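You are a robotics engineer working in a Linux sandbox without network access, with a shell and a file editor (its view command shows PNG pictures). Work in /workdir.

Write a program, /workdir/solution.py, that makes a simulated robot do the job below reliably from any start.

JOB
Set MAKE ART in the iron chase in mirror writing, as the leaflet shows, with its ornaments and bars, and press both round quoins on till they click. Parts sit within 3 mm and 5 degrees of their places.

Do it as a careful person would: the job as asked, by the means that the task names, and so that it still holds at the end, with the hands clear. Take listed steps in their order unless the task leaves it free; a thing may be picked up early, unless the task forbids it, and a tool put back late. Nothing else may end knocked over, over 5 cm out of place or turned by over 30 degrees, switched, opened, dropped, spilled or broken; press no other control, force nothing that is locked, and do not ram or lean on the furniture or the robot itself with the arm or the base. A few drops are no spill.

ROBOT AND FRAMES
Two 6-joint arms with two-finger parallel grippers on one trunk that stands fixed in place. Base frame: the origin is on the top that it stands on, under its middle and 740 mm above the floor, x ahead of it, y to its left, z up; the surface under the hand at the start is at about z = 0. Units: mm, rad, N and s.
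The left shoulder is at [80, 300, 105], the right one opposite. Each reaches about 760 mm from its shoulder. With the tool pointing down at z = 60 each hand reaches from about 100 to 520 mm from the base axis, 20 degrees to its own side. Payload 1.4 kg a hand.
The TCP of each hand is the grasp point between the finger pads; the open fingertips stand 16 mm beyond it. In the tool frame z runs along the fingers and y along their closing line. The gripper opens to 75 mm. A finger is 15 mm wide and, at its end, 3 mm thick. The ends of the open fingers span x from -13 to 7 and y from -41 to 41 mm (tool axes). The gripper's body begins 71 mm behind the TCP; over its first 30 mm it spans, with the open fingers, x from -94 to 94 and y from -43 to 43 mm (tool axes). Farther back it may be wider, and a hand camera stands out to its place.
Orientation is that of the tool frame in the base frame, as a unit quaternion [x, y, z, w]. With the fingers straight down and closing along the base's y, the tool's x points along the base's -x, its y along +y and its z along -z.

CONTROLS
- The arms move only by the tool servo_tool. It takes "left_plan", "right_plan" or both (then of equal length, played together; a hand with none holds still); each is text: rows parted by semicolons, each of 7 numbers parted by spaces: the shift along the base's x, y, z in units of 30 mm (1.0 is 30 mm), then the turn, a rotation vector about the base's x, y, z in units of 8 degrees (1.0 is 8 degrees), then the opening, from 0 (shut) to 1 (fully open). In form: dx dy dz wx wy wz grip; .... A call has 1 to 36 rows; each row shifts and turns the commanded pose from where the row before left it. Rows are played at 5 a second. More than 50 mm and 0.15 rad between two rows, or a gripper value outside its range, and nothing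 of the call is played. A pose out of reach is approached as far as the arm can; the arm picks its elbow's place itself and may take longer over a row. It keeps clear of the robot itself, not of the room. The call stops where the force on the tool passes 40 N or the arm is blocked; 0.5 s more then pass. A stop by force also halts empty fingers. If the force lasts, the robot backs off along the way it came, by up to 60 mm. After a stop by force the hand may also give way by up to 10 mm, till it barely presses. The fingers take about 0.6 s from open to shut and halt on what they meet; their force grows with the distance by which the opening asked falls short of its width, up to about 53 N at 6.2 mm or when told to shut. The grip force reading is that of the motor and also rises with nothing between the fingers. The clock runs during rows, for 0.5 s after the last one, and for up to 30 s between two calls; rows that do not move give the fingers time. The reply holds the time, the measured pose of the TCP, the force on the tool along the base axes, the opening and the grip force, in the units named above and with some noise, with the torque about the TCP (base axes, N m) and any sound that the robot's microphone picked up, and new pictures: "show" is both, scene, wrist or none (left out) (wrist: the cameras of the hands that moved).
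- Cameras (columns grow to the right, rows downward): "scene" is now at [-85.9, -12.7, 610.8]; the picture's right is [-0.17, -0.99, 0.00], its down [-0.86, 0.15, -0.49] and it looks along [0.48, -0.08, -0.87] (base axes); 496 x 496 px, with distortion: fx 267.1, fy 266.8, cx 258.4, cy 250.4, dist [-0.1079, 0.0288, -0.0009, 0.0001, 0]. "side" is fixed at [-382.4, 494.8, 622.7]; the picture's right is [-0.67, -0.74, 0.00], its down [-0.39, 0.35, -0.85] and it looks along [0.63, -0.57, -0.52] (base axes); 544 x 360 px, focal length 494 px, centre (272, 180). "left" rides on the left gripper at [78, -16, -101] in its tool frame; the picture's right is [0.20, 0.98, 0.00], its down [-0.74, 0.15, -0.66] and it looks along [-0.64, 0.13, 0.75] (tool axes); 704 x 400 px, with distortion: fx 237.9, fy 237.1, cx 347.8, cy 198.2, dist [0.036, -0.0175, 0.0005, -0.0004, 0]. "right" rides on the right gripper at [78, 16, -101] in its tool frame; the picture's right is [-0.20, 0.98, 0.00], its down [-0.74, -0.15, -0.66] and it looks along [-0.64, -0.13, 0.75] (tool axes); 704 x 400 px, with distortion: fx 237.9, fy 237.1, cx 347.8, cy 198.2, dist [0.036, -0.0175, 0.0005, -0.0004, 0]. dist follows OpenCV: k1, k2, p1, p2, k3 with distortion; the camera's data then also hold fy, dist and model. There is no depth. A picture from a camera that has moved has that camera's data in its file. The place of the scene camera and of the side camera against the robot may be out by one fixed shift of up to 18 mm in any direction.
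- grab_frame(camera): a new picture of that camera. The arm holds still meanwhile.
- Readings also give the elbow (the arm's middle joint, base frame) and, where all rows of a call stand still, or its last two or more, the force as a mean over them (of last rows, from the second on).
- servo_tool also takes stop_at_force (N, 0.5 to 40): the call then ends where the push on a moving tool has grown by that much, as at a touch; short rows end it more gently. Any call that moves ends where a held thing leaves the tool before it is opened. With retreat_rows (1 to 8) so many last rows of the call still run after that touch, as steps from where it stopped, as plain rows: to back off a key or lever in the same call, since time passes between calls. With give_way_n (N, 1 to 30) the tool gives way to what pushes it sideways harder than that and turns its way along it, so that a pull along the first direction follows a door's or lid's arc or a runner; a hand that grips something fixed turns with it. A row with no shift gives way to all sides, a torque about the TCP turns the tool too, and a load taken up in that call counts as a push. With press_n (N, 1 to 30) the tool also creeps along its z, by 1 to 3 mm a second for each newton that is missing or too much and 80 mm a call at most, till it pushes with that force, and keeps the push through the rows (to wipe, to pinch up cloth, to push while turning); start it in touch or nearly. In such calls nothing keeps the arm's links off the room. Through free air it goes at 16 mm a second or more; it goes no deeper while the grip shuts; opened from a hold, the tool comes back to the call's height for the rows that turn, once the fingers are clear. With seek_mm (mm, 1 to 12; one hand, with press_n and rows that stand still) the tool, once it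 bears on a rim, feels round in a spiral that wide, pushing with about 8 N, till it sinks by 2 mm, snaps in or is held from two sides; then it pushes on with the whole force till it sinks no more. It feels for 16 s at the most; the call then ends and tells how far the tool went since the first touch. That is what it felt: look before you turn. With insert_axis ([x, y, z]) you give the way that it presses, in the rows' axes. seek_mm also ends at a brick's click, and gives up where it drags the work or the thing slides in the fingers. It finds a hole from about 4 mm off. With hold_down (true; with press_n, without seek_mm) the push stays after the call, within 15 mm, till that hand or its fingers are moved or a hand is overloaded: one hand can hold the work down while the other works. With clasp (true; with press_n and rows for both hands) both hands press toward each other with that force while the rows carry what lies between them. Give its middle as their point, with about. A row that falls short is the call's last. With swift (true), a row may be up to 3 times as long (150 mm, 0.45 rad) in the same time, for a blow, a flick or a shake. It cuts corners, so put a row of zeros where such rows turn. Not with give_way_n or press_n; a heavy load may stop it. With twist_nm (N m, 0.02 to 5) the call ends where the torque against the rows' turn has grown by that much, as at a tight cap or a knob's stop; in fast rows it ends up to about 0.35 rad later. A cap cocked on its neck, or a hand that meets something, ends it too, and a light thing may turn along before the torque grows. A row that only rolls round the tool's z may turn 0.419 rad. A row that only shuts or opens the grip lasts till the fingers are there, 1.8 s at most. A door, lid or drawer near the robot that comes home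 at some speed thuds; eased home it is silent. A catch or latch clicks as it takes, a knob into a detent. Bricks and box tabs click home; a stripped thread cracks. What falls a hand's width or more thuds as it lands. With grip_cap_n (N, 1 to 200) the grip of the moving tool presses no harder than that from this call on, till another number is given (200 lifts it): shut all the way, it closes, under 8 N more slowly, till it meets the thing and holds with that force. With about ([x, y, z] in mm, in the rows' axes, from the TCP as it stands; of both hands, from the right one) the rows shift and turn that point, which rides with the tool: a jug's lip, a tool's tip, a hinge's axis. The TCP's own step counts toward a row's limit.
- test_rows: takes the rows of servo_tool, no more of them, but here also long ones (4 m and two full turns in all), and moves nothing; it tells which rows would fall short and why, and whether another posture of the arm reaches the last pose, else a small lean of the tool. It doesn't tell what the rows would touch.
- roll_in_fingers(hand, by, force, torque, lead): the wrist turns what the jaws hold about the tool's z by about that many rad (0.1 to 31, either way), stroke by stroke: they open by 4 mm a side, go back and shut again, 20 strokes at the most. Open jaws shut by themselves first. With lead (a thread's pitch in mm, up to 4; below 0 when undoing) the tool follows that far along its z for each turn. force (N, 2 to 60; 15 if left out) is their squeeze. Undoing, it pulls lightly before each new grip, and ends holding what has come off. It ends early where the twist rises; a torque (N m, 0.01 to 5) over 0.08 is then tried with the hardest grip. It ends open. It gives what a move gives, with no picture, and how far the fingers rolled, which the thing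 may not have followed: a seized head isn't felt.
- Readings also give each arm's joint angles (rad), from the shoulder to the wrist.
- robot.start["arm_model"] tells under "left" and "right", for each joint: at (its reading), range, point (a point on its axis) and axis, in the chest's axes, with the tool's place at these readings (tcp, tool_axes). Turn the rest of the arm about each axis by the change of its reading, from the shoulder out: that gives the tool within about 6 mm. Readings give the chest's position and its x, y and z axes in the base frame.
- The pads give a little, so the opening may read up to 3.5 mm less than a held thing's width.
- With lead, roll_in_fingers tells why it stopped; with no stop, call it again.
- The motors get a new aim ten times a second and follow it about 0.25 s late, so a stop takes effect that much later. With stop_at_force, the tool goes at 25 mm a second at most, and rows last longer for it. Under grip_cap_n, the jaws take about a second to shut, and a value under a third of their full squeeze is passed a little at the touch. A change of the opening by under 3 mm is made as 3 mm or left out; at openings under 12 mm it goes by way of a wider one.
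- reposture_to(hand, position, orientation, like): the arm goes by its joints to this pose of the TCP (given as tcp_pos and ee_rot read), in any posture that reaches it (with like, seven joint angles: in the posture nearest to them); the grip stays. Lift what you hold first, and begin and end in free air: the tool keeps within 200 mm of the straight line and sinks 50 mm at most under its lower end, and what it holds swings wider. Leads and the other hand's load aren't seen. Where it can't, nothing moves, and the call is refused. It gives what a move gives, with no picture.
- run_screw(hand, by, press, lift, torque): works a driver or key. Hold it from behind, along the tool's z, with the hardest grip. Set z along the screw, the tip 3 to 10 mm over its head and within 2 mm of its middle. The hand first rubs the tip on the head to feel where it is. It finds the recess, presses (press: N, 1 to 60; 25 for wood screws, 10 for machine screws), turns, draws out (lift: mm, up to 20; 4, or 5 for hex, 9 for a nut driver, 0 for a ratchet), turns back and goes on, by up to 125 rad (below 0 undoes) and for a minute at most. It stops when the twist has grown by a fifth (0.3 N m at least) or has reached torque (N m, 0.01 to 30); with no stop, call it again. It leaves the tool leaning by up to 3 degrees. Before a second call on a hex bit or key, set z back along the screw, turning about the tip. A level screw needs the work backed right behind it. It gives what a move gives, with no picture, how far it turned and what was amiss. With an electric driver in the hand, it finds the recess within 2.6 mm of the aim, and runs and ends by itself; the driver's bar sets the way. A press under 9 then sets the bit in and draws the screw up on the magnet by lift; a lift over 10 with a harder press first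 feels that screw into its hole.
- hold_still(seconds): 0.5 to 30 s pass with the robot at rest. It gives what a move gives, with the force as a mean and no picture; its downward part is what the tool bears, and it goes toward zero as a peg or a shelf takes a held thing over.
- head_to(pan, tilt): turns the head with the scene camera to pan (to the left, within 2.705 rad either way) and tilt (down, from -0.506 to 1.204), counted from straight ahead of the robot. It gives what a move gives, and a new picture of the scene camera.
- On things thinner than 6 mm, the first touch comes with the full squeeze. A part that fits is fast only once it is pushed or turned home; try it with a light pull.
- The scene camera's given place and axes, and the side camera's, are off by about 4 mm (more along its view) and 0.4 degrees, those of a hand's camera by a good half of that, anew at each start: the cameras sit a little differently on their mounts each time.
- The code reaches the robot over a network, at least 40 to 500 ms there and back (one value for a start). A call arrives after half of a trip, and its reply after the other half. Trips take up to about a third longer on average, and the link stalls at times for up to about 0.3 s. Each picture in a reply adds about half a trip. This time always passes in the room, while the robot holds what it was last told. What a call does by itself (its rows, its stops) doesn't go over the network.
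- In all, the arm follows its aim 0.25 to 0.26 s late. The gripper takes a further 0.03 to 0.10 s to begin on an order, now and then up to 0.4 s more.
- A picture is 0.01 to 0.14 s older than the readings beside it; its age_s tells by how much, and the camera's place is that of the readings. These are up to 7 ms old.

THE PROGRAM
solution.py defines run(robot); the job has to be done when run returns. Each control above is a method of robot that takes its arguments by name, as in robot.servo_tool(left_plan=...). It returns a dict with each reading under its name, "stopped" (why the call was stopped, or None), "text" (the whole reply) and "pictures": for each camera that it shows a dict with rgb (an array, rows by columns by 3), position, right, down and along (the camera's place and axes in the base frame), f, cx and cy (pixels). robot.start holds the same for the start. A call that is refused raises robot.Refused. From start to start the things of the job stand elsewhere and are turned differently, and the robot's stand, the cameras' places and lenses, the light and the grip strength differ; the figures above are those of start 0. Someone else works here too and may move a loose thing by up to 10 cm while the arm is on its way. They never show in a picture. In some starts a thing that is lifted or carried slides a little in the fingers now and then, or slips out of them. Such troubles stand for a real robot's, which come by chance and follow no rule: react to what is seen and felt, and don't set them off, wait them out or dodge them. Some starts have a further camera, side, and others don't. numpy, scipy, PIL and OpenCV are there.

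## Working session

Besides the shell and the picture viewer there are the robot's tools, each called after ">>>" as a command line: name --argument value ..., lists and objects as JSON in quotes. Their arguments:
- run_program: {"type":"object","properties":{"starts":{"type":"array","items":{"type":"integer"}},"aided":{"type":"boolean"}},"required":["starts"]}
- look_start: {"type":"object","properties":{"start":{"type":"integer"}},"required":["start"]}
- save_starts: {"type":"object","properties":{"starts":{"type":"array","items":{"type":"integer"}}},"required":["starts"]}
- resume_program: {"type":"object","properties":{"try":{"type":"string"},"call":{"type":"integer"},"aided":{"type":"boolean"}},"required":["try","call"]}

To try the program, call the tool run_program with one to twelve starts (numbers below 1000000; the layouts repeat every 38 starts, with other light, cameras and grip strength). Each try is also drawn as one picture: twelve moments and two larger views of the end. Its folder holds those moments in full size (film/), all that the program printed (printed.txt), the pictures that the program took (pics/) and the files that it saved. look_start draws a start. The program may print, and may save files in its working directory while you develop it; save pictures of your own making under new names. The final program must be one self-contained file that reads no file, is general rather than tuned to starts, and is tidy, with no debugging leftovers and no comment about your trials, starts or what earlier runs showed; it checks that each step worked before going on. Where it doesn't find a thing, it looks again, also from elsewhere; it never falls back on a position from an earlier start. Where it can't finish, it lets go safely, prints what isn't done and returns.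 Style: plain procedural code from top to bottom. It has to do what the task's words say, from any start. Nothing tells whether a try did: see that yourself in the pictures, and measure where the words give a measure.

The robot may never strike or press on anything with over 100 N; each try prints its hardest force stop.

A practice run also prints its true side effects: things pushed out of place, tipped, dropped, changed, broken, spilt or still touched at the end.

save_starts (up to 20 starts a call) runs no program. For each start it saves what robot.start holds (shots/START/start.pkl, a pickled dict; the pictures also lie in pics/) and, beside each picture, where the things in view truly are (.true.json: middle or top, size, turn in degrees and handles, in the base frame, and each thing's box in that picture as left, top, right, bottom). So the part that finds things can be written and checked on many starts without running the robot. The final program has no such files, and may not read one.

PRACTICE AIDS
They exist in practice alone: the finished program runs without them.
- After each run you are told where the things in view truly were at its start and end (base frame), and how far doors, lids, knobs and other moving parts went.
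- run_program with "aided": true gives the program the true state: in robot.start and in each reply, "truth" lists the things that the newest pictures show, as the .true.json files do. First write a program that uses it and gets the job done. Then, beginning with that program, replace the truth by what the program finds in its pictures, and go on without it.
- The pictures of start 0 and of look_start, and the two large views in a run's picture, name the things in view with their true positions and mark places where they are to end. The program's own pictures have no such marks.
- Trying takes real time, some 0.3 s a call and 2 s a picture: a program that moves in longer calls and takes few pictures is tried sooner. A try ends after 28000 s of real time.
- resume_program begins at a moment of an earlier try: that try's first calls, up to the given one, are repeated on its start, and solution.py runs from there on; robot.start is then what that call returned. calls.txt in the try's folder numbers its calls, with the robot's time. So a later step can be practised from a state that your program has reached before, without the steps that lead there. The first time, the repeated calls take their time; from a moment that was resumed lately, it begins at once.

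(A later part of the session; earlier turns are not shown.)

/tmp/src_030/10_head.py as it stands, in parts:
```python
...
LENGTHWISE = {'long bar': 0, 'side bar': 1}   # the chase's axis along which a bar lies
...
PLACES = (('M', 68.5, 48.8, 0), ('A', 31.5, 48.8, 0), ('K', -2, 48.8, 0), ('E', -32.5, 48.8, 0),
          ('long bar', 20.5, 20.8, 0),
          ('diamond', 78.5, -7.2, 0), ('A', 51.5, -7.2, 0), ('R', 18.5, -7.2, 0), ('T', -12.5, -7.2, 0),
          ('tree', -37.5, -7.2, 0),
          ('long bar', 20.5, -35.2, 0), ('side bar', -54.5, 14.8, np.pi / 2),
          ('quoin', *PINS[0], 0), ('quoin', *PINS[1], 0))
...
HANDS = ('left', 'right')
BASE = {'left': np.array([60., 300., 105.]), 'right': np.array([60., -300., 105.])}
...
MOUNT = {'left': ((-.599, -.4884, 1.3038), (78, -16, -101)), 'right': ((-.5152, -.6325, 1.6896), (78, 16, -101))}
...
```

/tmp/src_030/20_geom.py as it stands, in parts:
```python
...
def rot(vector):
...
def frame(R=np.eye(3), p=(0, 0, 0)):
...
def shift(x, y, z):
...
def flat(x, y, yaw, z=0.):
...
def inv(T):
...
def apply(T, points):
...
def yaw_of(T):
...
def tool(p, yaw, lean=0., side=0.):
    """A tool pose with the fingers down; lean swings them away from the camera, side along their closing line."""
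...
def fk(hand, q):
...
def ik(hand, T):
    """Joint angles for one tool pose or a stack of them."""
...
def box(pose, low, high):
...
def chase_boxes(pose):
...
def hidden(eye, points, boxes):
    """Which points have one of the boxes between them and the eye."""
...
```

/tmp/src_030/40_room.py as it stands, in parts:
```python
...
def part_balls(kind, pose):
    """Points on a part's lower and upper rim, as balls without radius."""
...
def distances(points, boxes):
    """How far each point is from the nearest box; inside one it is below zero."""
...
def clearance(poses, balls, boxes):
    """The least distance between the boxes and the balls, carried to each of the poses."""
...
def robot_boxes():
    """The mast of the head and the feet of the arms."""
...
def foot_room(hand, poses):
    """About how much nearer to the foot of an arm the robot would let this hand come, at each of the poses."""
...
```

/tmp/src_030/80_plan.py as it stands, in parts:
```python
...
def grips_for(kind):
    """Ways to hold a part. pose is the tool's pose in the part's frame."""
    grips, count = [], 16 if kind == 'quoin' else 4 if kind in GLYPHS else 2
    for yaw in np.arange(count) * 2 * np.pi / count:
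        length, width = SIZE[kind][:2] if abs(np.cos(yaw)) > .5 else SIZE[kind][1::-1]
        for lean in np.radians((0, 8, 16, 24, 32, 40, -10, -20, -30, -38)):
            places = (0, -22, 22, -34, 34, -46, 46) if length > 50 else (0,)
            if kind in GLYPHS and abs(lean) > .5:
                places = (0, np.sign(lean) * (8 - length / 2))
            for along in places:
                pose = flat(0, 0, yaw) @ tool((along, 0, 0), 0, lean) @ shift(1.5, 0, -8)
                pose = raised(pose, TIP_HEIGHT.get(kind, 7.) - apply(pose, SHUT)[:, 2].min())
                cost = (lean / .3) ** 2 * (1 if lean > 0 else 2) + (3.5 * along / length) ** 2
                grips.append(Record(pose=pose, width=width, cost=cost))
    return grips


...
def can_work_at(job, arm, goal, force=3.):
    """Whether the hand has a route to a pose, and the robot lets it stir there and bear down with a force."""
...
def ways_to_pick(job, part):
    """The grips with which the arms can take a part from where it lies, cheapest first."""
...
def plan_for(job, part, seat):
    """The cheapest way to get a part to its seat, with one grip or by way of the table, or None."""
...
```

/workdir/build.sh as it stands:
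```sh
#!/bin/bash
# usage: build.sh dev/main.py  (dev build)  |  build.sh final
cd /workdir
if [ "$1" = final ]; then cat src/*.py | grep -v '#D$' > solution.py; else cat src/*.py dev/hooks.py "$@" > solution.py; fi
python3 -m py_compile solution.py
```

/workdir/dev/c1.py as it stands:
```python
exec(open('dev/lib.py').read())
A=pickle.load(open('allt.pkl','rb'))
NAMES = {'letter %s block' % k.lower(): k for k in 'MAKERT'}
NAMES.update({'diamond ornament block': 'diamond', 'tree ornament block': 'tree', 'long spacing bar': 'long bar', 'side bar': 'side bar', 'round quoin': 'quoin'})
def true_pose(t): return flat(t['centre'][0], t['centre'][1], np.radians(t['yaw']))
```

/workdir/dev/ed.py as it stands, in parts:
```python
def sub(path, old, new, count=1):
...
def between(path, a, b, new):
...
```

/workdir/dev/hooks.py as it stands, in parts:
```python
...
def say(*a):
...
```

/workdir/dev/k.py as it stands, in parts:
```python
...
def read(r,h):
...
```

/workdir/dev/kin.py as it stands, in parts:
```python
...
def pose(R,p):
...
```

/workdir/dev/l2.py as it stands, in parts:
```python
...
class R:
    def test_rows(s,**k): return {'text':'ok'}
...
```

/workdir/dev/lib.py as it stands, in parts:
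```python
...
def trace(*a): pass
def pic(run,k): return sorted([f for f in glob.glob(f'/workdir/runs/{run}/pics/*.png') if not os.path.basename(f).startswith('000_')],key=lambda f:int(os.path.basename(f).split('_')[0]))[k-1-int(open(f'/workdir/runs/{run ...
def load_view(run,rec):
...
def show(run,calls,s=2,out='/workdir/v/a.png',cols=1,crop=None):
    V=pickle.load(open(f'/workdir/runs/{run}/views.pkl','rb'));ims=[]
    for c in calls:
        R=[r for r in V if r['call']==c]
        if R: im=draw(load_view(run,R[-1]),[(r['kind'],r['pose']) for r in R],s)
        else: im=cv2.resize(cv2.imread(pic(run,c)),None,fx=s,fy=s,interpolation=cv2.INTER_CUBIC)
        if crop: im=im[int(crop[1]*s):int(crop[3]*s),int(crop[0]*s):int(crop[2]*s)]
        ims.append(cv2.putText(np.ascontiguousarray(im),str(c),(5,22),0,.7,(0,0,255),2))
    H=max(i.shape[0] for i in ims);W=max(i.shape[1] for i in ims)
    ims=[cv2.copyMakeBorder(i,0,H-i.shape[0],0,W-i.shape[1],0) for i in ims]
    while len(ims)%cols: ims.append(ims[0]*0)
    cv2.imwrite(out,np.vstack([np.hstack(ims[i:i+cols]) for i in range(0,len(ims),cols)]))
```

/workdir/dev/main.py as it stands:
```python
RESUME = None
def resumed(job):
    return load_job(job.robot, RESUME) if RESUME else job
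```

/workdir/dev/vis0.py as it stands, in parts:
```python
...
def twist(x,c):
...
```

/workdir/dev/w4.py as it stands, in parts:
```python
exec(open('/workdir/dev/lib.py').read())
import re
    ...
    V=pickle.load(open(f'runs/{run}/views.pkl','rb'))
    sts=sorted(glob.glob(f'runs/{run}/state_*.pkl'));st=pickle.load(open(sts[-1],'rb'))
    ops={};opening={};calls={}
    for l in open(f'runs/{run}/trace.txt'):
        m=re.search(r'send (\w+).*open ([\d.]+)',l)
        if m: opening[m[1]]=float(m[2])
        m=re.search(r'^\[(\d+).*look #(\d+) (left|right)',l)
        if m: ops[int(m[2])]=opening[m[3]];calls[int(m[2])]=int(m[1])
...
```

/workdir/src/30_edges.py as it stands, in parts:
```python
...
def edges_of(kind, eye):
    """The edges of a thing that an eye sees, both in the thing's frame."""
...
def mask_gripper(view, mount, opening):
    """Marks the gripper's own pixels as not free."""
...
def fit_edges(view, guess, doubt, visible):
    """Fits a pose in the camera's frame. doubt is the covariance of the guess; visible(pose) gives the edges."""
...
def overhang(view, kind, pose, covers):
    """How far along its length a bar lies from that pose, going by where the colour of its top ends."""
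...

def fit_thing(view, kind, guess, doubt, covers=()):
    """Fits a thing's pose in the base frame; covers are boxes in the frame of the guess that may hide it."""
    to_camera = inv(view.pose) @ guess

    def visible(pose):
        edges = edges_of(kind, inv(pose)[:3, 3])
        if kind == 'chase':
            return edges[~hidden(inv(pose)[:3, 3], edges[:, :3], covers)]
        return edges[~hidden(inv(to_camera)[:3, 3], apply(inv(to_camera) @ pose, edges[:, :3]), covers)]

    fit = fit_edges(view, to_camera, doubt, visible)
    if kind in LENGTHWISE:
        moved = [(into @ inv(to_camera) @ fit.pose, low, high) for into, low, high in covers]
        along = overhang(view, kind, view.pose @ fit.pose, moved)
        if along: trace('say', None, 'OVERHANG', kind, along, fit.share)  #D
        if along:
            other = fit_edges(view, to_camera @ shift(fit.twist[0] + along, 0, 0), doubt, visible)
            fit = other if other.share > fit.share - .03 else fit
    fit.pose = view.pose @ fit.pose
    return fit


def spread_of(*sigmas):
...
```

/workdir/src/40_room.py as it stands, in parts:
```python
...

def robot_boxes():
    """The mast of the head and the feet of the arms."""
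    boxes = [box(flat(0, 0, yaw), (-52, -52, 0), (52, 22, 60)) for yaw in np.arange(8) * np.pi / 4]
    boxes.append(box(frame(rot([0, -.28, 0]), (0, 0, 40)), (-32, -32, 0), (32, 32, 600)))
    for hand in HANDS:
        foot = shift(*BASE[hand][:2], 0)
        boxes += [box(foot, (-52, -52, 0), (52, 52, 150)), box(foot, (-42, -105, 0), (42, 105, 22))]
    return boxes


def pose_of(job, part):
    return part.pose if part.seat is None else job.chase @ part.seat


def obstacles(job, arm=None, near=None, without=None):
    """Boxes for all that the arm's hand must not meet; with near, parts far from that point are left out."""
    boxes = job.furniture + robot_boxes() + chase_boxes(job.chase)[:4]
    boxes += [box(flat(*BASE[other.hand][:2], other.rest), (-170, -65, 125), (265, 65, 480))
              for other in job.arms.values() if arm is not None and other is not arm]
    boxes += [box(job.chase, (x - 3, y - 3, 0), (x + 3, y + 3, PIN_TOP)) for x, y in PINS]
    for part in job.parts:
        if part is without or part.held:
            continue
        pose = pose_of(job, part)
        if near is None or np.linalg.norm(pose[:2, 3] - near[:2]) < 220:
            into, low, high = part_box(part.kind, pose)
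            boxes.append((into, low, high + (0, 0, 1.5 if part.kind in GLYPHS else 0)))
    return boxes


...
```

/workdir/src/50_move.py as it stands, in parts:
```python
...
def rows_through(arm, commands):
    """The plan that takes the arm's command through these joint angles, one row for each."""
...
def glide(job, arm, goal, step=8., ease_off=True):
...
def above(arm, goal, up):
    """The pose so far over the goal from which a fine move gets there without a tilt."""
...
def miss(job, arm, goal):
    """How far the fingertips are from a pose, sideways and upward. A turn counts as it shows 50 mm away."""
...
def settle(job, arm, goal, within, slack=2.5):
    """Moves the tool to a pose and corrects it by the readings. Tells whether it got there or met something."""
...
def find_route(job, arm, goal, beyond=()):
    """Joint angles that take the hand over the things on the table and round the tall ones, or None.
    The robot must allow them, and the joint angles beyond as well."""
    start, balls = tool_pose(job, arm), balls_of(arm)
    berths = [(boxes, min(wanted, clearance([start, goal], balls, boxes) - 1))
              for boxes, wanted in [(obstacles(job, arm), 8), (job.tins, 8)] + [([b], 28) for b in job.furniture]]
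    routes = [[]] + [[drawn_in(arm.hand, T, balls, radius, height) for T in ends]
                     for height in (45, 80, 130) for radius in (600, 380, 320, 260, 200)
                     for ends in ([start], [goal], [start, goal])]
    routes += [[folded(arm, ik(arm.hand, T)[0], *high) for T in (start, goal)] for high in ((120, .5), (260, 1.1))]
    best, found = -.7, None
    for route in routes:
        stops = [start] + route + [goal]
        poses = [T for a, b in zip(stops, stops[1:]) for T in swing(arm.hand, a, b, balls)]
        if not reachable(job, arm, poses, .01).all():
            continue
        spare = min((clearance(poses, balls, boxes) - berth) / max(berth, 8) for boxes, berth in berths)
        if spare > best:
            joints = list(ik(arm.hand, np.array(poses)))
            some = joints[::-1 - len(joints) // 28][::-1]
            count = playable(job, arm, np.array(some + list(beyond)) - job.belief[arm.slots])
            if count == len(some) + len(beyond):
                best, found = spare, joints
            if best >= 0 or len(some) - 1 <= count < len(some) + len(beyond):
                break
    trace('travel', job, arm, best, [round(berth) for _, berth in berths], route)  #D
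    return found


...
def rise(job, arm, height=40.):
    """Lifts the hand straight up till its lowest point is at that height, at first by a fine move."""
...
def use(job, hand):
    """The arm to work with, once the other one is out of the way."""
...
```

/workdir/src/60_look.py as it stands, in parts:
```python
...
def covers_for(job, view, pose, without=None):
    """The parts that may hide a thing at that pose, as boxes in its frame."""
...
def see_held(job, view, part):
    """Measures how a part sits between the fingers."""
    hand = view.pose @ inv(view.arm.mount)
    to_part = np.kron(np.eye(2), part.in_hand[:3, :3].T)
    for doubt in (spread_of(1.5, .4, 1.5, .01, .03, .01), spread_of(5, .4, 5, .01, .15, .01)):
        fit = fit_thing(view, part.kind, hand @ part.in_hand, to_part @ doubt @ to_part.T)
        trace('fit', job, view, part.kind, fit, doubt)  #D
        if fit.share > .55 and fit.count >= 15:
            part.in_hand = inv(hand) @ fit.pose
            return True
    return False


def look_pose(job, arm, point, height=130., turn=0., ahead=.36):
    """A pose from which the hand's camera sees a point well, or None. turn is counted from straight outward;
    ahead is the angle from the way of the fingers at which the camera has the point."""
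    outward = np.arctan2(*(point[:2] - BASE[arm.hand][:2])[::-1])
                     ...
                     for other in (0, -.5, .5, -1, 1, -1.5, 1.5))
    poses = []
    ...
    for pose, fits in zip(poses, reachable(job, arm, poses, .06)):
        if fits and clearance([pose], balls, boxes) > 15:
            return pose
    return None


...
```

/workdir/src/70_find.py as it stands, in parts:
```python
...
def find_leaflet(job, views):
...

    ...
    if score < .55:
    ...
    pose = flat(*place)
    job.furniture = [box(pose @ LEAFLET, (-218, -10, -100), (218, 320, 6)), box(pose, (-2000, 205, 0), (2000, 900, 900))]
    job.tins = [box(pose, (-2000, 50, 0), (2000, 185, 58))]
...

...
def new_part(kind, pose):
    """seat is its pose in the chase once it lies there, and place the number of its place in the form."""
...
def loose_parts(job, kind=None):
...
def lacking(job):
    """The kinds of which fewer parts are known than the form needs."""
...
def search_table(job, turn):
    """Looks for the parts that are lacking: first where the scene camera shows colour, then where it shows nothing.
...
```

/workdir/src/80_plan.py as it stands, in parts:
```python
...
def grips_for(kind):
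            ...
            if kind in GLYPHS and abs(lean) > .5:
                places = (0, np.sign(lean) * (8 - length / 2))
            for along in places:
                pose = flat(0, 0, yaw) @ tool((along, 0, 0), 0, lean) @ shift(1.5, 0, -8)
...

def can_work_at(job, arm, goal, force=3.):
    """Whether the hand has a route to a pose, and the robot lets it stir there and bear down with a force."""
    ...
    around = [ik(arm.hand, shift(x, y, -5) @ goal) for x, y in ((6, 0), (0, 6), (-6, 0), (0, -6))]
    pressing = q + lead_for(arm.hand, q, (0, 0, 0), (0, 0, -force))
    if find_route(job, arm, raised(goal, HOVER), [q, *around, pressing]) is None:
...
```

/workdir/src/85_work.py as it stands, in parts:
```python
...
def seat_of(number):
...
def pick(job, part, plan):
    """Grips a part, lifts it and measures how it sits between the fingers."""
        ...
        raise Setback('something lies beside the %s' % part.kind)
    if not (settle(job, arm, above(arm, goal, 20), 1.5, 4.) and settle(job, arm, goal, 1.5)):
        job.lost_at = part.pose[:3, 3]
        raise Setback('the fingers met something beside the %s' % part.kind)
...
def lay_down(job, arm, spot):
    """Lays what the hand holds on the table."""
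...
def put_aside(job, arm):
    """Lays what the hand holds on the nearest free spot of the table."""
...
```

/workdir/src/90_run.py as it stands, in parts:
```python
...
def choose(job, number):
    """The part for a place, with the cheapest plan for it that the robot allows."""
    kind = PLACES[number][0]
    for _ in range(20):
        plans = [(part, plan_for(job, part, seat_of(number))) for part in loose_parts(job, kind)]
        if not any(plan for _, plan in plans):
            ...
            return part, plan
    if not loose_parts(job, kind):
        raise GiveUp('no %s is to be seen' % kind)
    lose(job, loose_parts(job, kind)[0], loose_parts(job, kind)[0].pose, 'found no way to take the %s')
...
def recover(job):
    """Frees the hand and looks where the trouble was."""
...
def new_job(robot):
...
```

```bash
cd /workdir && cp -r src /tmp/src_032 && cat > dev/w5.py <<'E'
exec(open('/workdir/dev/lib.py').read())
import re,collections
out=[]
for run in [os.path.basename(d) for d in sorted(glob.glob('runs/03[12]_*'))][int(sys.argv[1])::2]:
    try: V=pickle.load(open(f'runs/{run}/views.pkl','rb'));pic(run,V[-1]['call'])
    except Exception as e: continue
    sts=sorted(glob.glob(f'runs/{run}/state_*.pkl'));st=pickle.load(open(sts[-1],'rb'))
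    ops={};opening={};calls={}
    for l in open(f'runs/{run}/trace.txt'):
        m=re.search(r'send (\w+).*open ([\d.]+)',l)
        if m: opening[m[1]]=float(m[2])
        m=re.search(r'^\[(\d+).*look #(\d+) (left|right)',l)
        if m: ops[int(m[2])]=opening[m[3]];calls[int(m[2])]=int(m[1])
    for r in V:
        if r['kind'] not in LENGTHWISE or r['share']<.55 or r['pose'][2,3]>9: continue
        before=[s for s in sts if int(s[-8:-4])<=calls[r['call']]]
        job=Record(**pickle.load(open(before[-1],'rb')))
        v=load_view(run,r); mask_gripper(v,st['arms'][r['hand']].mount,ops[r['call']])
        ch=[x for x in V if x['call']==r['call'] and x['kind']=='chase']
        if ch: job.chase=ch[-1]['pose']
        job.parts=[p for p in job.parts if p.kind!=r['kind'] and not p.held]
        for d in (0,-14,14):
            guess=r['pose']@shift(d,0,0)
            cov=covers_for(job,v,guess)+chase_boxes(inv(guess)@job.chase)[:4]
            doubt=spread_of(2.5,2.5,.25 if ch else 1.5,.003,.003,.02)
            tc=inv(v.pose)@guess
            def visible(pose):
                edges=edges_of(r['kind'],inv(pose)[:3,3])
                return edges[~hidden(inv(tc)[:3,3],apply(inv(tc)@pose,edges[:,:3]),cov)]
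            fit=fit_edges(v,tc,doubt,visible)
            a=overhang(v,r['kind'],v.pose@fit.pose,[(i@inv(tc)@fit.pose,l,h) for i,l,h in cov])
            o=fit_edges(v,tc@shift(fit.twist[0]+a,0,0),doubt,visible) if a else fit
            e=lambda f:(inv(r['pose'])@v.pose@f.pose)[0,3]
            out.append((run,r['call'],bool(ch),d,a,e(fit),e(o),fit.share,o.share,fit.doubt[0,0]**.5,o.doubt[0,0]**.5,fit.count,o.count))
pickle.dump(out,open(f'/tmp/w5_{sys.argv[1]}.pkl','wb'))
E
(OMP_NUM_THREADS=1 timeout 550 python3 dev/w5.py 0 & OMP_NUM_THREADS=1 timeout 550 python3 dev/w5.py 1; wait); ls -la /tmp/w5*
```

```text
-rw-r--r-- 1 agent agent 125585 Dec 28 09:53 /tmp/w5_0.pkl
-rw-r--r-- 1 agent agent 136086 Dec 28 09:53 /tmp/w5_1.pkl
```

```bash
cd /workdir && python3 - <<'E'
import pickle,numpy as np
O=pickle.load(open('/tmp/w5_0.pkl','rb'))+pickle.load(open('/tmp/w5_1.pkl','rb'))
print(len(O))
for name,rule in [('none',lambda o:False),('-.03',lambda o:o[8]>o[7]-.03),('>0',lambda o:o[8]>o[7]),('>.01',lambda o:o[8]>o[7]+.01),('>.02',lambda o:o[8]>o[7]+.02),('sd',lambda o:o[8]>o[7]-.03 and o[10]<o[9]*.9),('sd or',lambda o:o[8]>o[7]+.01 or o[8]>o[7]-.03 and o[10]<o[9]*.8)]:
    row=[]
    for seated in (False,True):
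        for good in (True,False):
            S=[o for o in O if o[2]==seated and (o[3]==0)==good]
            bad=sum(abs(o[6] if o[4] and rule(o) else o[5])>4 and (o[8] if o[4] and rule(o) else o[7])>.5 for o in S)
            row.append('%s %s %d/%d'%('seat' if seated else 'loose','ok' if good else 'displaced',bad,len(S)))
    print(name,row)
for o in O:
    if o[3]==0 and abs(o[4])>4: print([round(x,2) if isinstance(x,float) else x for x in o])
E
```

```text
1866
none ['loose ok 0/237', 'loose displaced 473/474', 'seat ok 0/385', 'seat displaced 745/770']
-.03 ['loose ok 5/237', 'loose displaced 13/474', 'seat ok 1/385', 'seat displaced 63/770']
>0 ['loose ok 3/237', 'loose displaced 18/474', 'seat ok 1/385', 'seat displaced 74/770']
>.01 ['loose ok 3/237', 'loose displaced 19/474', 'seat ok 1/385', 'seat displaced 83/770']
>.02 ['loose ok 2/237', 'loose displaced 27/474', 'seat ok 1/385', 'seat displaced 92/770']
sd ['loose ok 3/237', 'loose displaced 51/474', 'seat ok 1/385', 'seat displaced 159/770']
sd or ['loose ok 3/237', 'loose displaced 14/474', 'seat ok 1/385', 'seat displaced 69/770']
['031_start10', 125, False, 0, np.int64(-6), np.float64(0.08), np.float64(-6.33), np.float64(0.57), np.float64(0.57), np.float64(1.06), np.float64(1.89), 87, 87]
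['031_start27', 18, False, 0, np.int64(-5), np.float64(0.72), np.float64(-0.83), np.float64(0.93), np.float64(0.92), np.float64(1.03), np.float64(1.09), 143, 141]
['032_start41', 115, False, 0, np.int64(-5), np.float64(0.2), np.float64(-0.1), np.float64(0.79), np.float64(0.78), np.float64(0.5), np.float64(0.52), 121, 119]
['031_start13', 23, False, 0, np.int64(-5), np.float64(0.25), np.float64(-0.31), np.float64(0.87), np.float64(0.86), np.float64(0.8), np.float64(0.81), 160, 157]
['031_start30', 19, False, 0, np.int64(-15), np.float64(0.29), np.float64(-13.26), np.float64(0.79), np.float64(0.87), np.float64(1.83), np.float64(1.59), 126, 124]
['031_start8', 107, False, 0, np.int64(-17), np.float64(-0.57), np.float64(-18.21), np.float64(0.92), np.float64(0.93), np.float64(1.03), np.float64(0.79), 104, 125]
['031_start8', 116, False, 0, np.int64(18), np.float64(-0.13), np.float64(18.8), np.float64(0.78), np.float64(0.86), np.float64(2.42), np.float64(0.27), 105, 131]
['031_start8', 124, True, 0, np.int64(18), np.float64(-0.25), np.float64(16.56), np.float64(0.57), np.float64(0.6), np.float64(0.85), np.float64(0.27), 82, 89]
```

```bash
cd /workdir && python3 - <<'E'
exec(open('dev/ed.py').read())
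sub('src/30_edges.py','''def fit_thing(view, kind, guess, doubt, covers=()):
''','''def fit_thing(view, kind, guess, doubt, covers=(), held=False):
''')
sub('src/30_edges.py','''    if kind in LENGTHWISE:
        moved''','''    if kind in LENGTHWISE and not held:
        moved''')
sub('src/30_edges.py','other.share > fit.share - .03 else','other.share > fit.share else')
sub('src/60_look.py','to_part @ doubt @ to_part.T)','to_part @ doubt @ to_part.T, held=True)')
between('src/40_room.py','def robot_boxes','def pose_of','''def robot_boxes():
    """The mast of the head and the feet of the arms."""
    boxes = [box(flat(0, 0, yaw), (-52, -52, -50), (52, 22, 60)) for yaw in np.arange(8) * np.pi / 4]
    boxes.append(box(frame(rot([0, -.28, 0]), (0, 0, 40)), (-32, -32, 0), (32, 32, 600)))
    for hand in HANDS:
        foot = shift(*BASE[hand][:2], 0)
        boxes += [box(foot, (-52, -52, -50), (52, 52, 150)), box(foot, (-42, -105, -50), (42, 105, 22))]
    return boxes


def drawn_back(boxes, part):
    """The boxes, each made so much narrower that it is clear of a part which seems to reach into it."""
    rim = part_balls(part.kind, part.pose)[:, :3] * (1, 1, 0)
    backs = [max(0., 5 - distances(rim, [one]).min()) * np.array([1, 1, 0]) for one in boxes]
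    return [(into, low + back, high - back) for (into, low, high), back in zip(boxes, backs)]


''')
sub('src/40_room.py','''    boxes = job.furniture + robot_boxes() + chase_boxes(job.chase)[:4]
''','''    boxes = drawn_back(robot_boxes(), without) if without is not None and without.seat is None else robot_boxes()
    boxes += job.furniture + chase_boxes(job.chase)[:4]
''')
sub('src/80_plan.py','''                places = (0, np.sign(lean) * (8 - length / 2))
''','''                places = (0, np.sign(lean) * (8 - length / 2), np.sign(lean) * (4 - length / 2))
''')
between('src/80_plan.py','def can_work_at','    pressing =','''def can_work_at(job, arm, goal, force=3., stir=6.):
    """Whether the hand has a route to a pose, and the robot lets it stir there and bear down with a force."""
    q = ik(arm.hand, goal)
    around = [ik(arm.hand, shift(*(stir * np.array(way))) @ goal)
              for way in ((1, 0, -.8), (0, 1, -.8), (-1, 0, -.8), (0, -1, -.8))]
''')
between('src/90_run.py','    for _ in range(20):\n        plans','    if not loose_parts(job, kind):\n        raise','''    for stir in [6.] * 10 + [3.] * 10 + [1.] * 10:
        plans = [(part, plan_for(job, part, seat_of(number))) for part in loose_parts(job, kind)]
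        if not any(plan for _, plan in plans):
            break
        part, plan = min(((part, plan) for part, plan in plans if plan), key=lambda pair: pair[1].cost)
        arm, end = use(job, plan.arm.hand), job.chase @ plan.seat if plan.spot is None else plan.spot
        force = 33 if kind == 'quoin' and plan.spot is None else 3
        rise(job, arm)
        if can_work_at(job, arm, part.pose @ plan.grip.pose, 1, stir) and \\
                can_work_at(job, arm, end @ plan.grip.pose, force, stir):
            return part, plan
''')
sub('src/70_find.py','(-218, -10, -100)','(-218, -10, -200)')
sub('src/60_look.py','''        if fits and clearance([pose], balls, boxes) > 15:
''','''        if fits and clearance([pose], balls, boxes) > 15 and clearance([pose], balls, job.furniture) > 32:
''')
sub('src/50_move.py','[([b], 28) for b in job.furniture]','[([b], 34) for b in job.furniture]')
E
python3 - <<'E'
exec(open('/workdir/dev/lib.py').read())
os.chdir('/workdir')
exec(open('dev/c1.py').read())
for s in range(38):
    for t in A[s]:
        if t['name'] in NAMES:
            p=new_part(NAMES[t['name']],true_pose(t));rim=part_balls(p.kind,p.pose)[:,:3]*(1,1,0)
            d=distances(rim,robot_boxes()).min();r=min(np.linalg.norm(p.pose[:2,3]-BASE[h][:2]) for h in HANDS)
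            if d<25 or r<125: print(s,p.kind,p.pose[:2,3],t['yaw'],'gap %.0f r %.0f'%(d,r))
E
```

```text
0 R [ 154. -262.] -179.0 gap 26 r 101
1 diamond [ 98. 422.] -145.0 gap -2 r 128
1 quoin [174. 257.] 129.0 gap 49 r 122
1 quoin [ 85. -45.] 158.0 gap 20 r 256
2 long bar [148.  -4.] -27.0 gap 22 r 309
3 M [133. 421.] 54.0 gap 11 r 141
3 diamond [150. 329.] 103.0 gap 15 r 95
3 long bar [ 138. -153.] -107.0 gap 9 r 166
5 tree [172. 249.] -63.0 gap 37 r 123
5 long bar [105. -30.] -126.0 gap 23 r 274
8 A [99. 52.] -55.0 gap 20 r 251
8 quoin [ 176. -316.] -177.0 gap 51 r 117
10 side bar [ 128. -159.] 88.0 gap 17 r 157
11 long bar [ 57. -75.] -112.0 gap 6 r 225
11 long bar [ 141. -150.] -110.0 gap 9 r 170
12 T [107.  25.] 93.0 gap 16 r 279
14 diamond [ 159. -276.] -98.0 gap 25 r 102
15 diamond [  41. -157.] -38.0 gap 15 r 144
17 R [ 145. -417.] -169.0 gap 23 r 145
18 K [99.  7.] -178.0 gap 9 r 296
20 long bar [ -59. -205.] -160.0 gap 13 r 152
20 quoin [ 122. -381.] 131.0 gap 7 r 102
21 E [146. 373.] 65.0 gap 19 r 113
24 long bar [ 170. -311.] -106.0 gap 37 r 111
26 diamond [111. 172.] 179.0 gap 2 r 138
28 A [147. 292.] 124.0 gap 8 r 87
28 diamond [79. 29.] -7.0 gap 2 r 272
29 E [153. 311.] -16.0 gap 22 r 94
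29 R [133. 168.] -86.0 gap 15 r 151
29 long bar [ 173. -339.] -76.0 gap 38 r 120
30 A [147. 399.] -105.0 gap 20 r 132
32 long bar [117.  71.] 44.0 gap 11 r 236
36 diamond [ 141. -238.] 50.0 gap 16 r 102
36 long bar [ 163. -364.] -92.0 gap 44 r 121
```

```bash
cd /workdir && cat > dev/l4.py <<'E'
exec(open('dev/c1.py').read())
job=Record(**pickle.load(open('runs/032_start67/state_0212.pkl','rb')))
print(job.belief[:12]*1e3)
part=loose_parts(job,'E')[0];print(part.pose[:3,3],np.degrees(yaw_of(part.pose)))
balls = np.array([(-20, 22, -54, 108), (-20, -22, -54, 108), (*MOUNT['left'][1], 76), (-2, 0, 6, 75)])
for w in ways_to_pick(job,part):
    goal=part.pose@w.grip.pose;arm=w.arm
    q=ik(arm.hand,goal)-job.belief[arm.slots];M=fk(arm.hand,q)
    p=apply(M,balls[:,:3])-BASE['left'];p[:,2]=np.maximum(p[:,2]-19,0)
    print(arm.hand,'%.1f'%w.cost,w.grip.width,w.opening,goal[:3,3],'motor',M[:3,3],q,np.linalg.norm(p,axis=1)-balls[:,3],foot_room(arm.hand,goal[None]))
E
python3 dev/l4.py; grep 'TEXT test_rows' runs/032_start67/trace.txt | sed -n '/^\[21[3-9]/p;/^\[22[0-9]/p' | cut -c1-260; grep -n 'CANNOT' runs/032_start67/trace.txt | head -3
```

```text
[ 11.91   9.39  -3.21  29.49  17.01 -17.08  -1.35   9.13  -5.94  -0.42  23.69   7.  ]
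[145.14 314.93   2.75] -15.646674559031078
left 11.2 42 62 [154.51 312.34  23.6 ] motor [158.47 307.18  18.77] [-0.12  0.26  0.73 -0.37  0.08 -0.12] [43.21 33.48 17.33 21.95] [18.37]
left 11.4 42 62 [148.74 313.96  23.6 ] motor [152.72 308.89  18.71] [-0.11  0.24  0.76 -0.38  0.09 -0.12] [37.68 27.51 11.62 16.38] [12.91]
left 12.2 42 62 [158.37 311.27  23.6 ] motor [162.31 306.05  18.81] [-0.12  0.27  0.72 -0.37  0.08 -0.11] [46.91 37.46 21.15 25.69] [22.05]
left 12.3 28 42 [150.45 333.95  24.58] motor [157.26 335.25  21.6 ] [ 0.87  0.04  0.87 -0.45 -0.22  0.38] [11.96 39.58 32.35 27.92] [7.85]
left 13.2 28 48 [150.73 334.95  23.56] motor [157.12 336.01  19.92] [ 0.91  0.19  0.81 -0.41 -0.25  0.32] [16.63 43.4  40.3  27.55] [12.89]
left 13.2 42 62 [157.36 311.55  24.62] motor [162.05 306.31  20.42] [-0.11  0.12  0.78 -0.42  0.07 -0.14] [42.1  32.22  4.05 26.26] [5.27]
left 14.0 28 42 [149.37 330.09  24.58] motor [156.15 331.37  21.6 ] [ 0.87  0.02  0.88 -0.46 -0.22  0.39] [ 8.5  36.76 30.89 25.64] [4.36]
left 14.4 28 42 [149.65 331.1   23.56] motor [156.02 332.15  19.93] [ 0.9   0.18  0.83 -0.42 -0.25  0.33] [13.13 40.5  38.3  25.27] [9.36]
left 17.4 42 51 [153.51 312.63  24.62] motor [158.22 307.46  20.38] [-0.11  0.1   0.8  -0.42  0.07 -0.14] [38.43 28.24  0.32 22.52] [1.67]
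left 24.5 28 37 [146.14 318.58  23.59] motor [152.42 319.57  19.95] [ 0.87  0.14  0.88 -0.43 -0.27  0.35] [ 1.98 31.48 32.57 18.69] [-1.89]
[213 360s] TEXT test_rows ['every row is in reach']
[214 360s] TEXT test_rows ['every row is in reach']
[216 367s] TEXT test_rows ["left hand would fall short: row 15 (row 15: the arm would meet the robot's body; short by 8.0 mm and 0.0 rad; another posture of the arm reaches the last pose)"]
[217 367s] TEXT test_rows ["left hand would fall short: row 13 (row 13: the arm would meet the robot's body; short by 9.0 mm and 0.0 rad; another posture of the arm reaches the last pose)"]
[218 367s] TEXT test_rows ["left hand would fall short: row 15 (row 15: the arm would meet the robot's body; short by 8.0 mm and 0.0 rad; another posture of the arm reaches the last pose)"]
[219 367s] TEXT test_rows ["left hand would fall short: row 14 (row 14: the arm would meet the robot's body; short by 8.0 mm and 0.0 rad; another posture of the arm reaches the last pose)"]
[220 367s] TEXT test_rows ["left hand would fall short: row 13 (row 13: the arm would meet the robot's body; short by 9.0 mm and 0.0 rad; another posture of the arm reaches the last pose)"]
[221 367s] TEXT test_rows ["left hand would fall short: row 12, 15 (row 12: the arm would meet the robot's body; short by 31.0 mm and 0.0 rad; no clear posture reaches the last pose from here; it does with the tool turned by [-0.209, 0.052, 0.14] rad about the
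[222 367s] TEXT test_rows ["left hand would fall short: row 14 (row 14: the arm would meet the robot's body; short by 8.0 mm and 0.0 rad; another posture of the arm reaches the last pose)"]
[223 367s] TEXT test_rows ["left hand would fall short: row 11, 14 (row 11: the arm would meet the robot's body; short by 34.0 mm and 0.0 rad; no clear posture reaches the last pose from here; it does with the tool turned by [-0.122, 0.227, 0.087] rad about th
[224 367s] TEXT test_rows ["left hand would fall short: row 13 (row 13: the arm would meet the robot's body; short by 9.0 mm and 0.0 rad; another posture of the arm reaches the last pose)"]
[225 367s] TEXT test_rows ["left hand would fall short: row 15 (row 15: the arm would meet the robot's body; short by 8.0 mm and 0.0 rad; another posture of the arm reaches the last pose)"]
[226 367s] TEXT test_rows ["left hand would fall short: row 14 (row 14: the arm would meet the robot's body; short by 8.0 mm and 0.0 rad; another posture of the arm reaches the last pose)"]
[227 367s] TEXT test_rows ["left hand would fall short: row 11, 14 (row 11: the arm would meet the robot's body; short by 34.0 mm and 0.0 rad; no clear posture reaches the last pose from here; it does with the tool turned by [-0.122, 0.227, 0.087] rad about th
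[228 367s] TEXT test_rows ["left hand would fall short: row 13 (row 13: the arm would meet the robot's body; short by 9.0 mm and 0.0 rad; another posture of the arm reaches the last pose)"]
[229 367s] TEXT test_rows ["left hand would fall short: row 15 (row 15: the arm would meet the robot's body; short by 8.0 mm and 0.0 rad; another posture of the arm reaches the last pose)"]
487:[216 367s] CANNOT work at left [154.51 312.34  23.6 ] [-0.11  0.27  0.73 -0.34  0.1  -0.13]
490:[217 367s] CANNOT work at left [149.37 330.09  24.58] [ 0.88  0.03  0.88 -0.43 -0.21  0.37]
493:[218 367s] CANNOT work at left [154.51 312.34  23.6 ] [-0.11  0.27  0.73 -0.34  0.1  -0.13]
```

```bash
cd /workdir && cat > dev/guard2.py <<'E'
def run(robot):
    job = new_job(robot); arm = job.arms['left']
    glide(job, arm, tool((260, 300, 120), 0, -.3), 20)
    for az in (0, -.7):
      for lean in (-20, -30, -38, -46):
        for rel in (0, 20, 40, 55, 70, -20, -40, -55):
            out = []
            for opening, z in ((75, 22), (40, 22), (0, 22), (0, 40)):
                arm.asked = opening
                radii = np.arange(140, 70, -2.)
                poses = [tool(BASE['left'] * (1, 1, 0) + rot([0, 0, az]) @ (r, 0, z), az + np.radians(rel), np.radians(lean)) for r in radii]
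                text = robot.test_rows(**rows_through(arm, [ik('left', T) for T in poses]))['text']
                short = re.search(r'fall short: row (\d+)', text)
                k = int(short[1]) - 1 if short else len(radii) - 1
                out.append('%.0f%s(%.0f)' % (radii[k], '' if 'body' in text else 'j', foot_room('left', poses[k][None])[0]))
            print(az, lean, rel, out)
E
./build.sh dev/main.py dev/guard2.py
```

```text
(no output)
```

>>> run_program --starts '[28]' --aided true

```text
start 28: the program ran to its end; ended at 82 s after 258 calls; force stops 0; side effects: none; picture: runs/033_start28/film.png
truly, at the start (base frame, mm): iron chase middle [346.0, 14.0, 8.0], turned -175.0 degrees; letter m block middle [489.0, 280.0, 12.0], turned 74.0 degrees; letter a block middle [147.0, 292.0, 12.0], turned 124.0 degrees; letter k block middle [335.0, -123.0, 12.0], turned -143.0 degrees; letter e block middle [396.0, 205.0, 12.0], turned -20.0 degrees; diamond ornament block middle [79.0, 29.0, 12.0], turned -7.0 degrees; letter a block middle [293.0, 259.0, 12.0], turned -15.0 degrees; letter r block middle [184.0, 96.0, 12.0], turned -7.0 degrees; letter t block middle [342.0, 405.0, 12.0], turned -1.0 degrees; tree ornament block middle [294.0, 184.0, 12.0], turned 0.0 degrees; long spacing bar middle [167.0, -161.0, 7.0], turned -96.0 degrees; long spacing bar middle [408.0, -402.0, 7.0], turned 3.0 degrees; side bar middle [509.0, -247.0, 7.0], turned 147.0 degrees; round quoin middle [419.0, -207.0, 10.0], turned -177.0 degrees; round quoin middle [490.0, -33.0, 10.0], turned 126.0 degrees; ink tin middle [699.0, 320.0, 28.0], turned 0.0 degrees
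truly, at the end (base frame, mm): iron chase middle [346.0, 14.0, 8.0], turned -175.0 degrees; letter m block middle [489.0, 280.0, 12.0], turned 74.0 degrees; letter a block middle [147.0, 292.0, 12.0], turned 124.0 degrees; letter k block middle [335.0, -123.0, 12.0], turned -143.0 degrees; letter e block middle [396.0, 205.0, 12.0], turned -20.0 degrees; diamond ornament block middle [79.0, 29.0, 12.0], turned -7.0 degrees; letter a block middle [293.0, 259.0, 12.0], turned -15.0 degrees; letter r block middle [184.0, 96.0, 12.0], turned -7.0 degrees; letter t block middle [342.0, 405.0, 12.0], turned -1.0 degrees; tree ornament block middle [294.0, 184.0, 12.0], turned 0.0 degrees; long spacing bar middle [167.0, -161.0, 7.0], turned -96.0 degrees; long spacing bar middle [408.0, -402.0, 7.0], turned 3.0 degrees; side bar middle [509.0, -247.0, 7.0], turned 147.0 degrees; round quoin middle [419.0, -207.0, 10.0], turned -177.0 degrees; round quoin middle [490.0, -33.0, 10.0], turned 126.0 degrees; leaflet middle [647.0, 29.0, 133.0], turned -88.0 degrees
0 -38 40 ['72j(-5)', '72j(-5)', '72j(-5)', '74(-3)']
0 -38 55 ['72j(-10)', '72j(-10)', '72j(-10)', '80(-4)']
0 -38 70 ['82(-13)', '82(-13)', '82(-13)', '90(-7)']
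0 -38 -20 ['90(13)', '90(13)', '90(13)', '86(9)']
0 -38 -40 ['94(13)', '94(13)', '94(13)', '88(11)']
0 -38 -55 ['98(12)', '98(12)', '98(12)', '90(5)']
0 -46 0 ['72j(-6)', '72j(-6)', '72j(-6)', '72(-6)']
0 -46 20 ['72j(-6)', '72j(-6)', '72j(-6)', '72j(-6)']
0 -46 40 ['72j(-5)', '72j(-5)', '72j(-5)', '76(-1)']
0 -46 55 ['72j(-7)', '72j(-7)', '72j(-7)', '82(2)']
0 -46 70 ['84(-9)', '84(-9)', '84(-9)', '84(-9)']
0 -46 -20 ['78(0)', '78(0)', '78(0)', '80(2)']
0 -46 -40 ['82(5)', '82(5)', '82(5)', '82(5)']
0 -46 -55 ['90(8)', '90(8)', '90(8)', '86(5)']
-0.7 -20 0 ['118(7)', '118(7)', '118(7)', '110(6)']
-0.7 -20 20 ['90(-8)', '90(-8)', '90(-8)', '84(-5)']
-0.7 -20 40 ['72j(-12)', '72j(-12)', '72j(-12)', '72j(-12)']
-0.7 -20 55 ['78(-16)', '78(-16)', '78(-16)', '88(-7)']
-0.7 -20 70 ['102(-5)', '102(-5)', '102(-5)', '108(1)']
-0.7 -20 -20 ['124(8)', '124(8)', '124(8)', '114(5)']
-0.7 -20 -40 ['120(7)', '120(7)', '120(7)', '114(8)']
-0.7 -20 -55 ['124(18)', '124(18)', '124(18)', '116(16)']
-0.7 -30 0 ['98(10)', '98(10)', '98(10)', '96(15)']
-0.7 -30 20 ['80(1)', '80(1)', '80(1)', '82(6)']
-0.7 -30 40 ['72j(-6)', '72j(-6)', '72j(-6)', '72j(-6)']
-0.7 -30 55 ['72j(-15)', '72j(-15)', '72j(-15)', '78(-10)']
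-0.7 -30 70 ['86(-14)', '86(-14)', '86(-14)', '98(-3)']
-0.7 -30 -20 ['104(11)', '104(11)', '104(11)', '106(19)']
-0.7 -30 -40 ['112(16)', '112(16)', '112(16)', '112(22)']
-0.7 -30 -55 ['122(26)', '122(26)', '122(26)', '116(25)']
-0.7 -38 0 ['84(7)', '84(7)', '84(7)', '98(21)']
-0.7 -38 20 ['72j(-5)', '72j(-5)', '72j(-5)', '84(7)']
-0.7 -38 40 ['72j(-5)', '72j(-5)', '72j(-5)', '72j(-5)']
-0.7 -38 55 ['72j(-10)', '72j(-10)', '72j(-10)', '80(-4)']
-0.7 -38 70 ['78(-17)', '78(-17)', '78(-17)', '88(-8)']
-0.7 -38 -20 ['100(23)', '100(23)', '100(23)', '108(31)']
-0.7 -38 -40 ['110(28)', '110(28)', '110(28)', '112(35)']
-0.7 -38 -55 ['122(34)', '122(34)', '122(34)', '116(29)']
-0.7 -46 0 ['84(6)', '84(6)', '84(6)', '100(22)']
-0.7 -46 20 ['72j(-6)', '72j(-6)', '72j(-6)', '86(8)']
-0.7 -46 40 ['72j(-5)', '72j(-5)', '72j(-5)', '72(-5)']
-0.7 -46 55 ['72j(-7)', '72j(-7)', '72j(-7)', '82(2)']
-0.7 -46 70 ['76(-15)', '76(-15)', '76(-15)', '88(-5)']
-0.7 -46 -20 ['98(20)', '98(20)', '98(20)', '110(32)']
-0.7 -46 -40 ['110(33)', '110(33)', '110(33)', '112(35)']
-0.7 -46 -55 ['120(36)', '120(36)', '120(36)', '116(32)']
```

```bash
cd /workdir && head -32 runs/033_start28/printed.txt; ls dev; 
```

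```text
0 -20 0 ['120(9)', '120(9)', '120(9)', '110(6)']
0 -20 20 ['90(-8)', '90(-8)', '90(-8)', '84(-5)']
0 -20 40 ['72j(-12)', '72j(-12)', '72j(-12)', '72j(-12)']
0 -20 55 ['80(-14)', '80(-14)', '80(-14)', '88(-7)']
0 -20 70 ['102(-5)', '102(-5)', '102(-5)', '108(1)']
0 -20 -20 ['124(8)', '124(8)', '124(8)', '114(5)']
0 -20 -40 ['120(7)', '120(7)', '120(7)', '112(6)']
0 -20 -55 ['106(1)', '106(1)', '106(1)', '100(2)']
0 -30 0 ['98(10)', '98(10)', '98(10)', '92(12)']
0 -30 20 ['80(1)', '80(1)', '80(1)', '72(-4)']
0 -30 40 ['72j(-6)', '72j(-6)', '72j(-6)', '72j(-6)']
0 -30 55 ['72(-15)', '72(-15)', '72(-15)', '80(-8)']
0 -30 70 ['88(-12)', '88(-12)', '88(-12)', '100(-1)']
0 -30 -20 ['104(11)', '104(11)', '104(11)', '96(10)']
0 -30 -40 ['106(10)', '106(10)', '106(10)', '98(10)']
0 -30 -55 ['102(7)', '102(7)', '102(7)', '96(6)']
0 -38 0 ['84(7)', '84(7)', '84(7)', '82(5)']
0 -38 20 ['72(-5)', '72(-5)', '72(-5)', '72j(-5)']
0 -38 40 ['72j(-5)', '72j(-5)', '72j(-5)', '74(-3)']
0 -38 55 ['72j(-10)', '72j(-10)', '72j(-10)', '80(-4)']
0 -38 70 ['82(-13)', '82(-13)', '82(-13)', '90(-7)']
0 -38 -20 ['90(13)', '90(13)', '90(13)', '86(9)']
0 -38 -40 ['94(13)', '94(13)', '94(13)', '88(11)']
0 -38 -55 ['98(12)', '98(12)', '98(12)', '90(5)']
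0 -46 0 ['72j(-6)', '72j(-6)', '72j(-6)', '72(-6)']
0 -46 20 ['72j(-6)', '72j(-6)', '72j(-6)', '72j(-6)']
0 -46 40 ['72j(-5)', '72j(-5)', '72j(-5)', '76(-1)']
0 -46 55 ['72j(-7)', '72j(-7)', '72j(-7)', '82(2)']
0 -46 70 ['84(-9)', '84(-9)', '84(-9)', '84(-9)']
0 -46 -20 ['78(0)', '78(0)', '78(0)', '80(2)']
0 -46 -40 ['82(5)', '82(5)', '82(5)', '82(5)']
0 -46 -55 ['90(8)', '90(8)', '90(8)', '86(5)']
a1.py
a10.py
a11.py
a12.py
a2.py
a3.py
a4.py
a5.py
a6.py
a7.py
a8.py
a9.py
b1.py
b2.py
b3.py
b4.py
b5.py
b6.py
b7.py
bias.py
bias2.py
c1.py
c2.py
c3.py
c4.py
c5.py
c6.py
c7.py
c8.py
c9.py
d31.py
e1.py
e2.py
e3.py
ed.py
ex.py
f1.py
f2.py
f3.py
fake.py
g1.py
g2.py
g3.py
g4.py
g5.py
g6.py
g7.py
g8.py
gq.py
guard2.py
h1.py
h2.py
h3.py
hooks.py
k.py
kin.py
l1.py
l2.py
l3.py
l4.py
lib.py
main.py
p1.py
p2.py
p3.py
q1.py
r.py
sl.py
sum.py
vis0.py
w1.py
w2.py
w3.py
w4.py
w5.py
z1.py
```

```bash
cd /workdir && python3 - <<'E'
exec(open('dev/ed.py').read())
sub('src/80_plan.py','-10, -20, -30, -38))','-10, -20, -30, -38, -44))')
sub('src/85_work.py','''    if not (settle(job, arm, above(arm, goal, 20), 1.5, 4.) and settle(job, arm, goal, 1.5)):
        job.lost_at''','''    if settle(job, arm, above(arm, goal, 20), 1.5, 4.) or miss(job, arm, goal)[0] < 4:
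        settle(job, arm, goal, 1.5)
    if np.abs(miss(job, arm, goal)).max() > 5:
        job.lost_at''')
E
cat > dev/foot.py <<'E'
LOOSE = loose_parts
def set_form(job):
    global loose_parts
    search_table(job, 0)
    say('lacking', lacking(job))
    def tight(p):
        rim = part_balls(p.kind, p.pose)[:, :3] * (1, 1, 0)
        return distances(rim, robot_boxes()).min() < 12 or min(np.linalg.norm(p.pose[:2, 3] - BASE[h][:2]) for h in HANDS) < 115
    for kind, where in [(p.kind, p.pose[:2, 3]) for p in job.parts if tight(p)]:
        number = [p[0] for p in PLACES].index(kind)
        for attempt in range(4):
            try:
                loose_parts = lambda job, kind=None: [p for p in LOOSE(job, kind) if np.linalg.norm(p.pose[:2, 3] - where) < 40]
                trace('state', job, number, kind)
                part, plan = choose(job, number)
                say('PLAN', kind, where, plan.arm.hand, plan.grip.cost, plan.grip.width, plan.opening, plan.cost)
                pick(job, part, plan)
                if plan.spot is not None: lay_down(job, plan.arm, plan.spot)
                else: put_aside(job, plan.arm)
                print('took', kind, where.round(), 'attempt', attempt); say('TOOK', kind)
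                break
            except Setback as e:
                print('setback', e); say('SETBACK', e); loose_parts = LOOSE; recover(job)
            except GiveUp as e:
                print('giveup', e); say('SETBACK GIVEUP', e); break
        loose_parts = LOOSE
def open_places(job): return []
def judge(job): pass
E
./build.sh dev/main.py dev/foot.py
```

```text
(no output)
```

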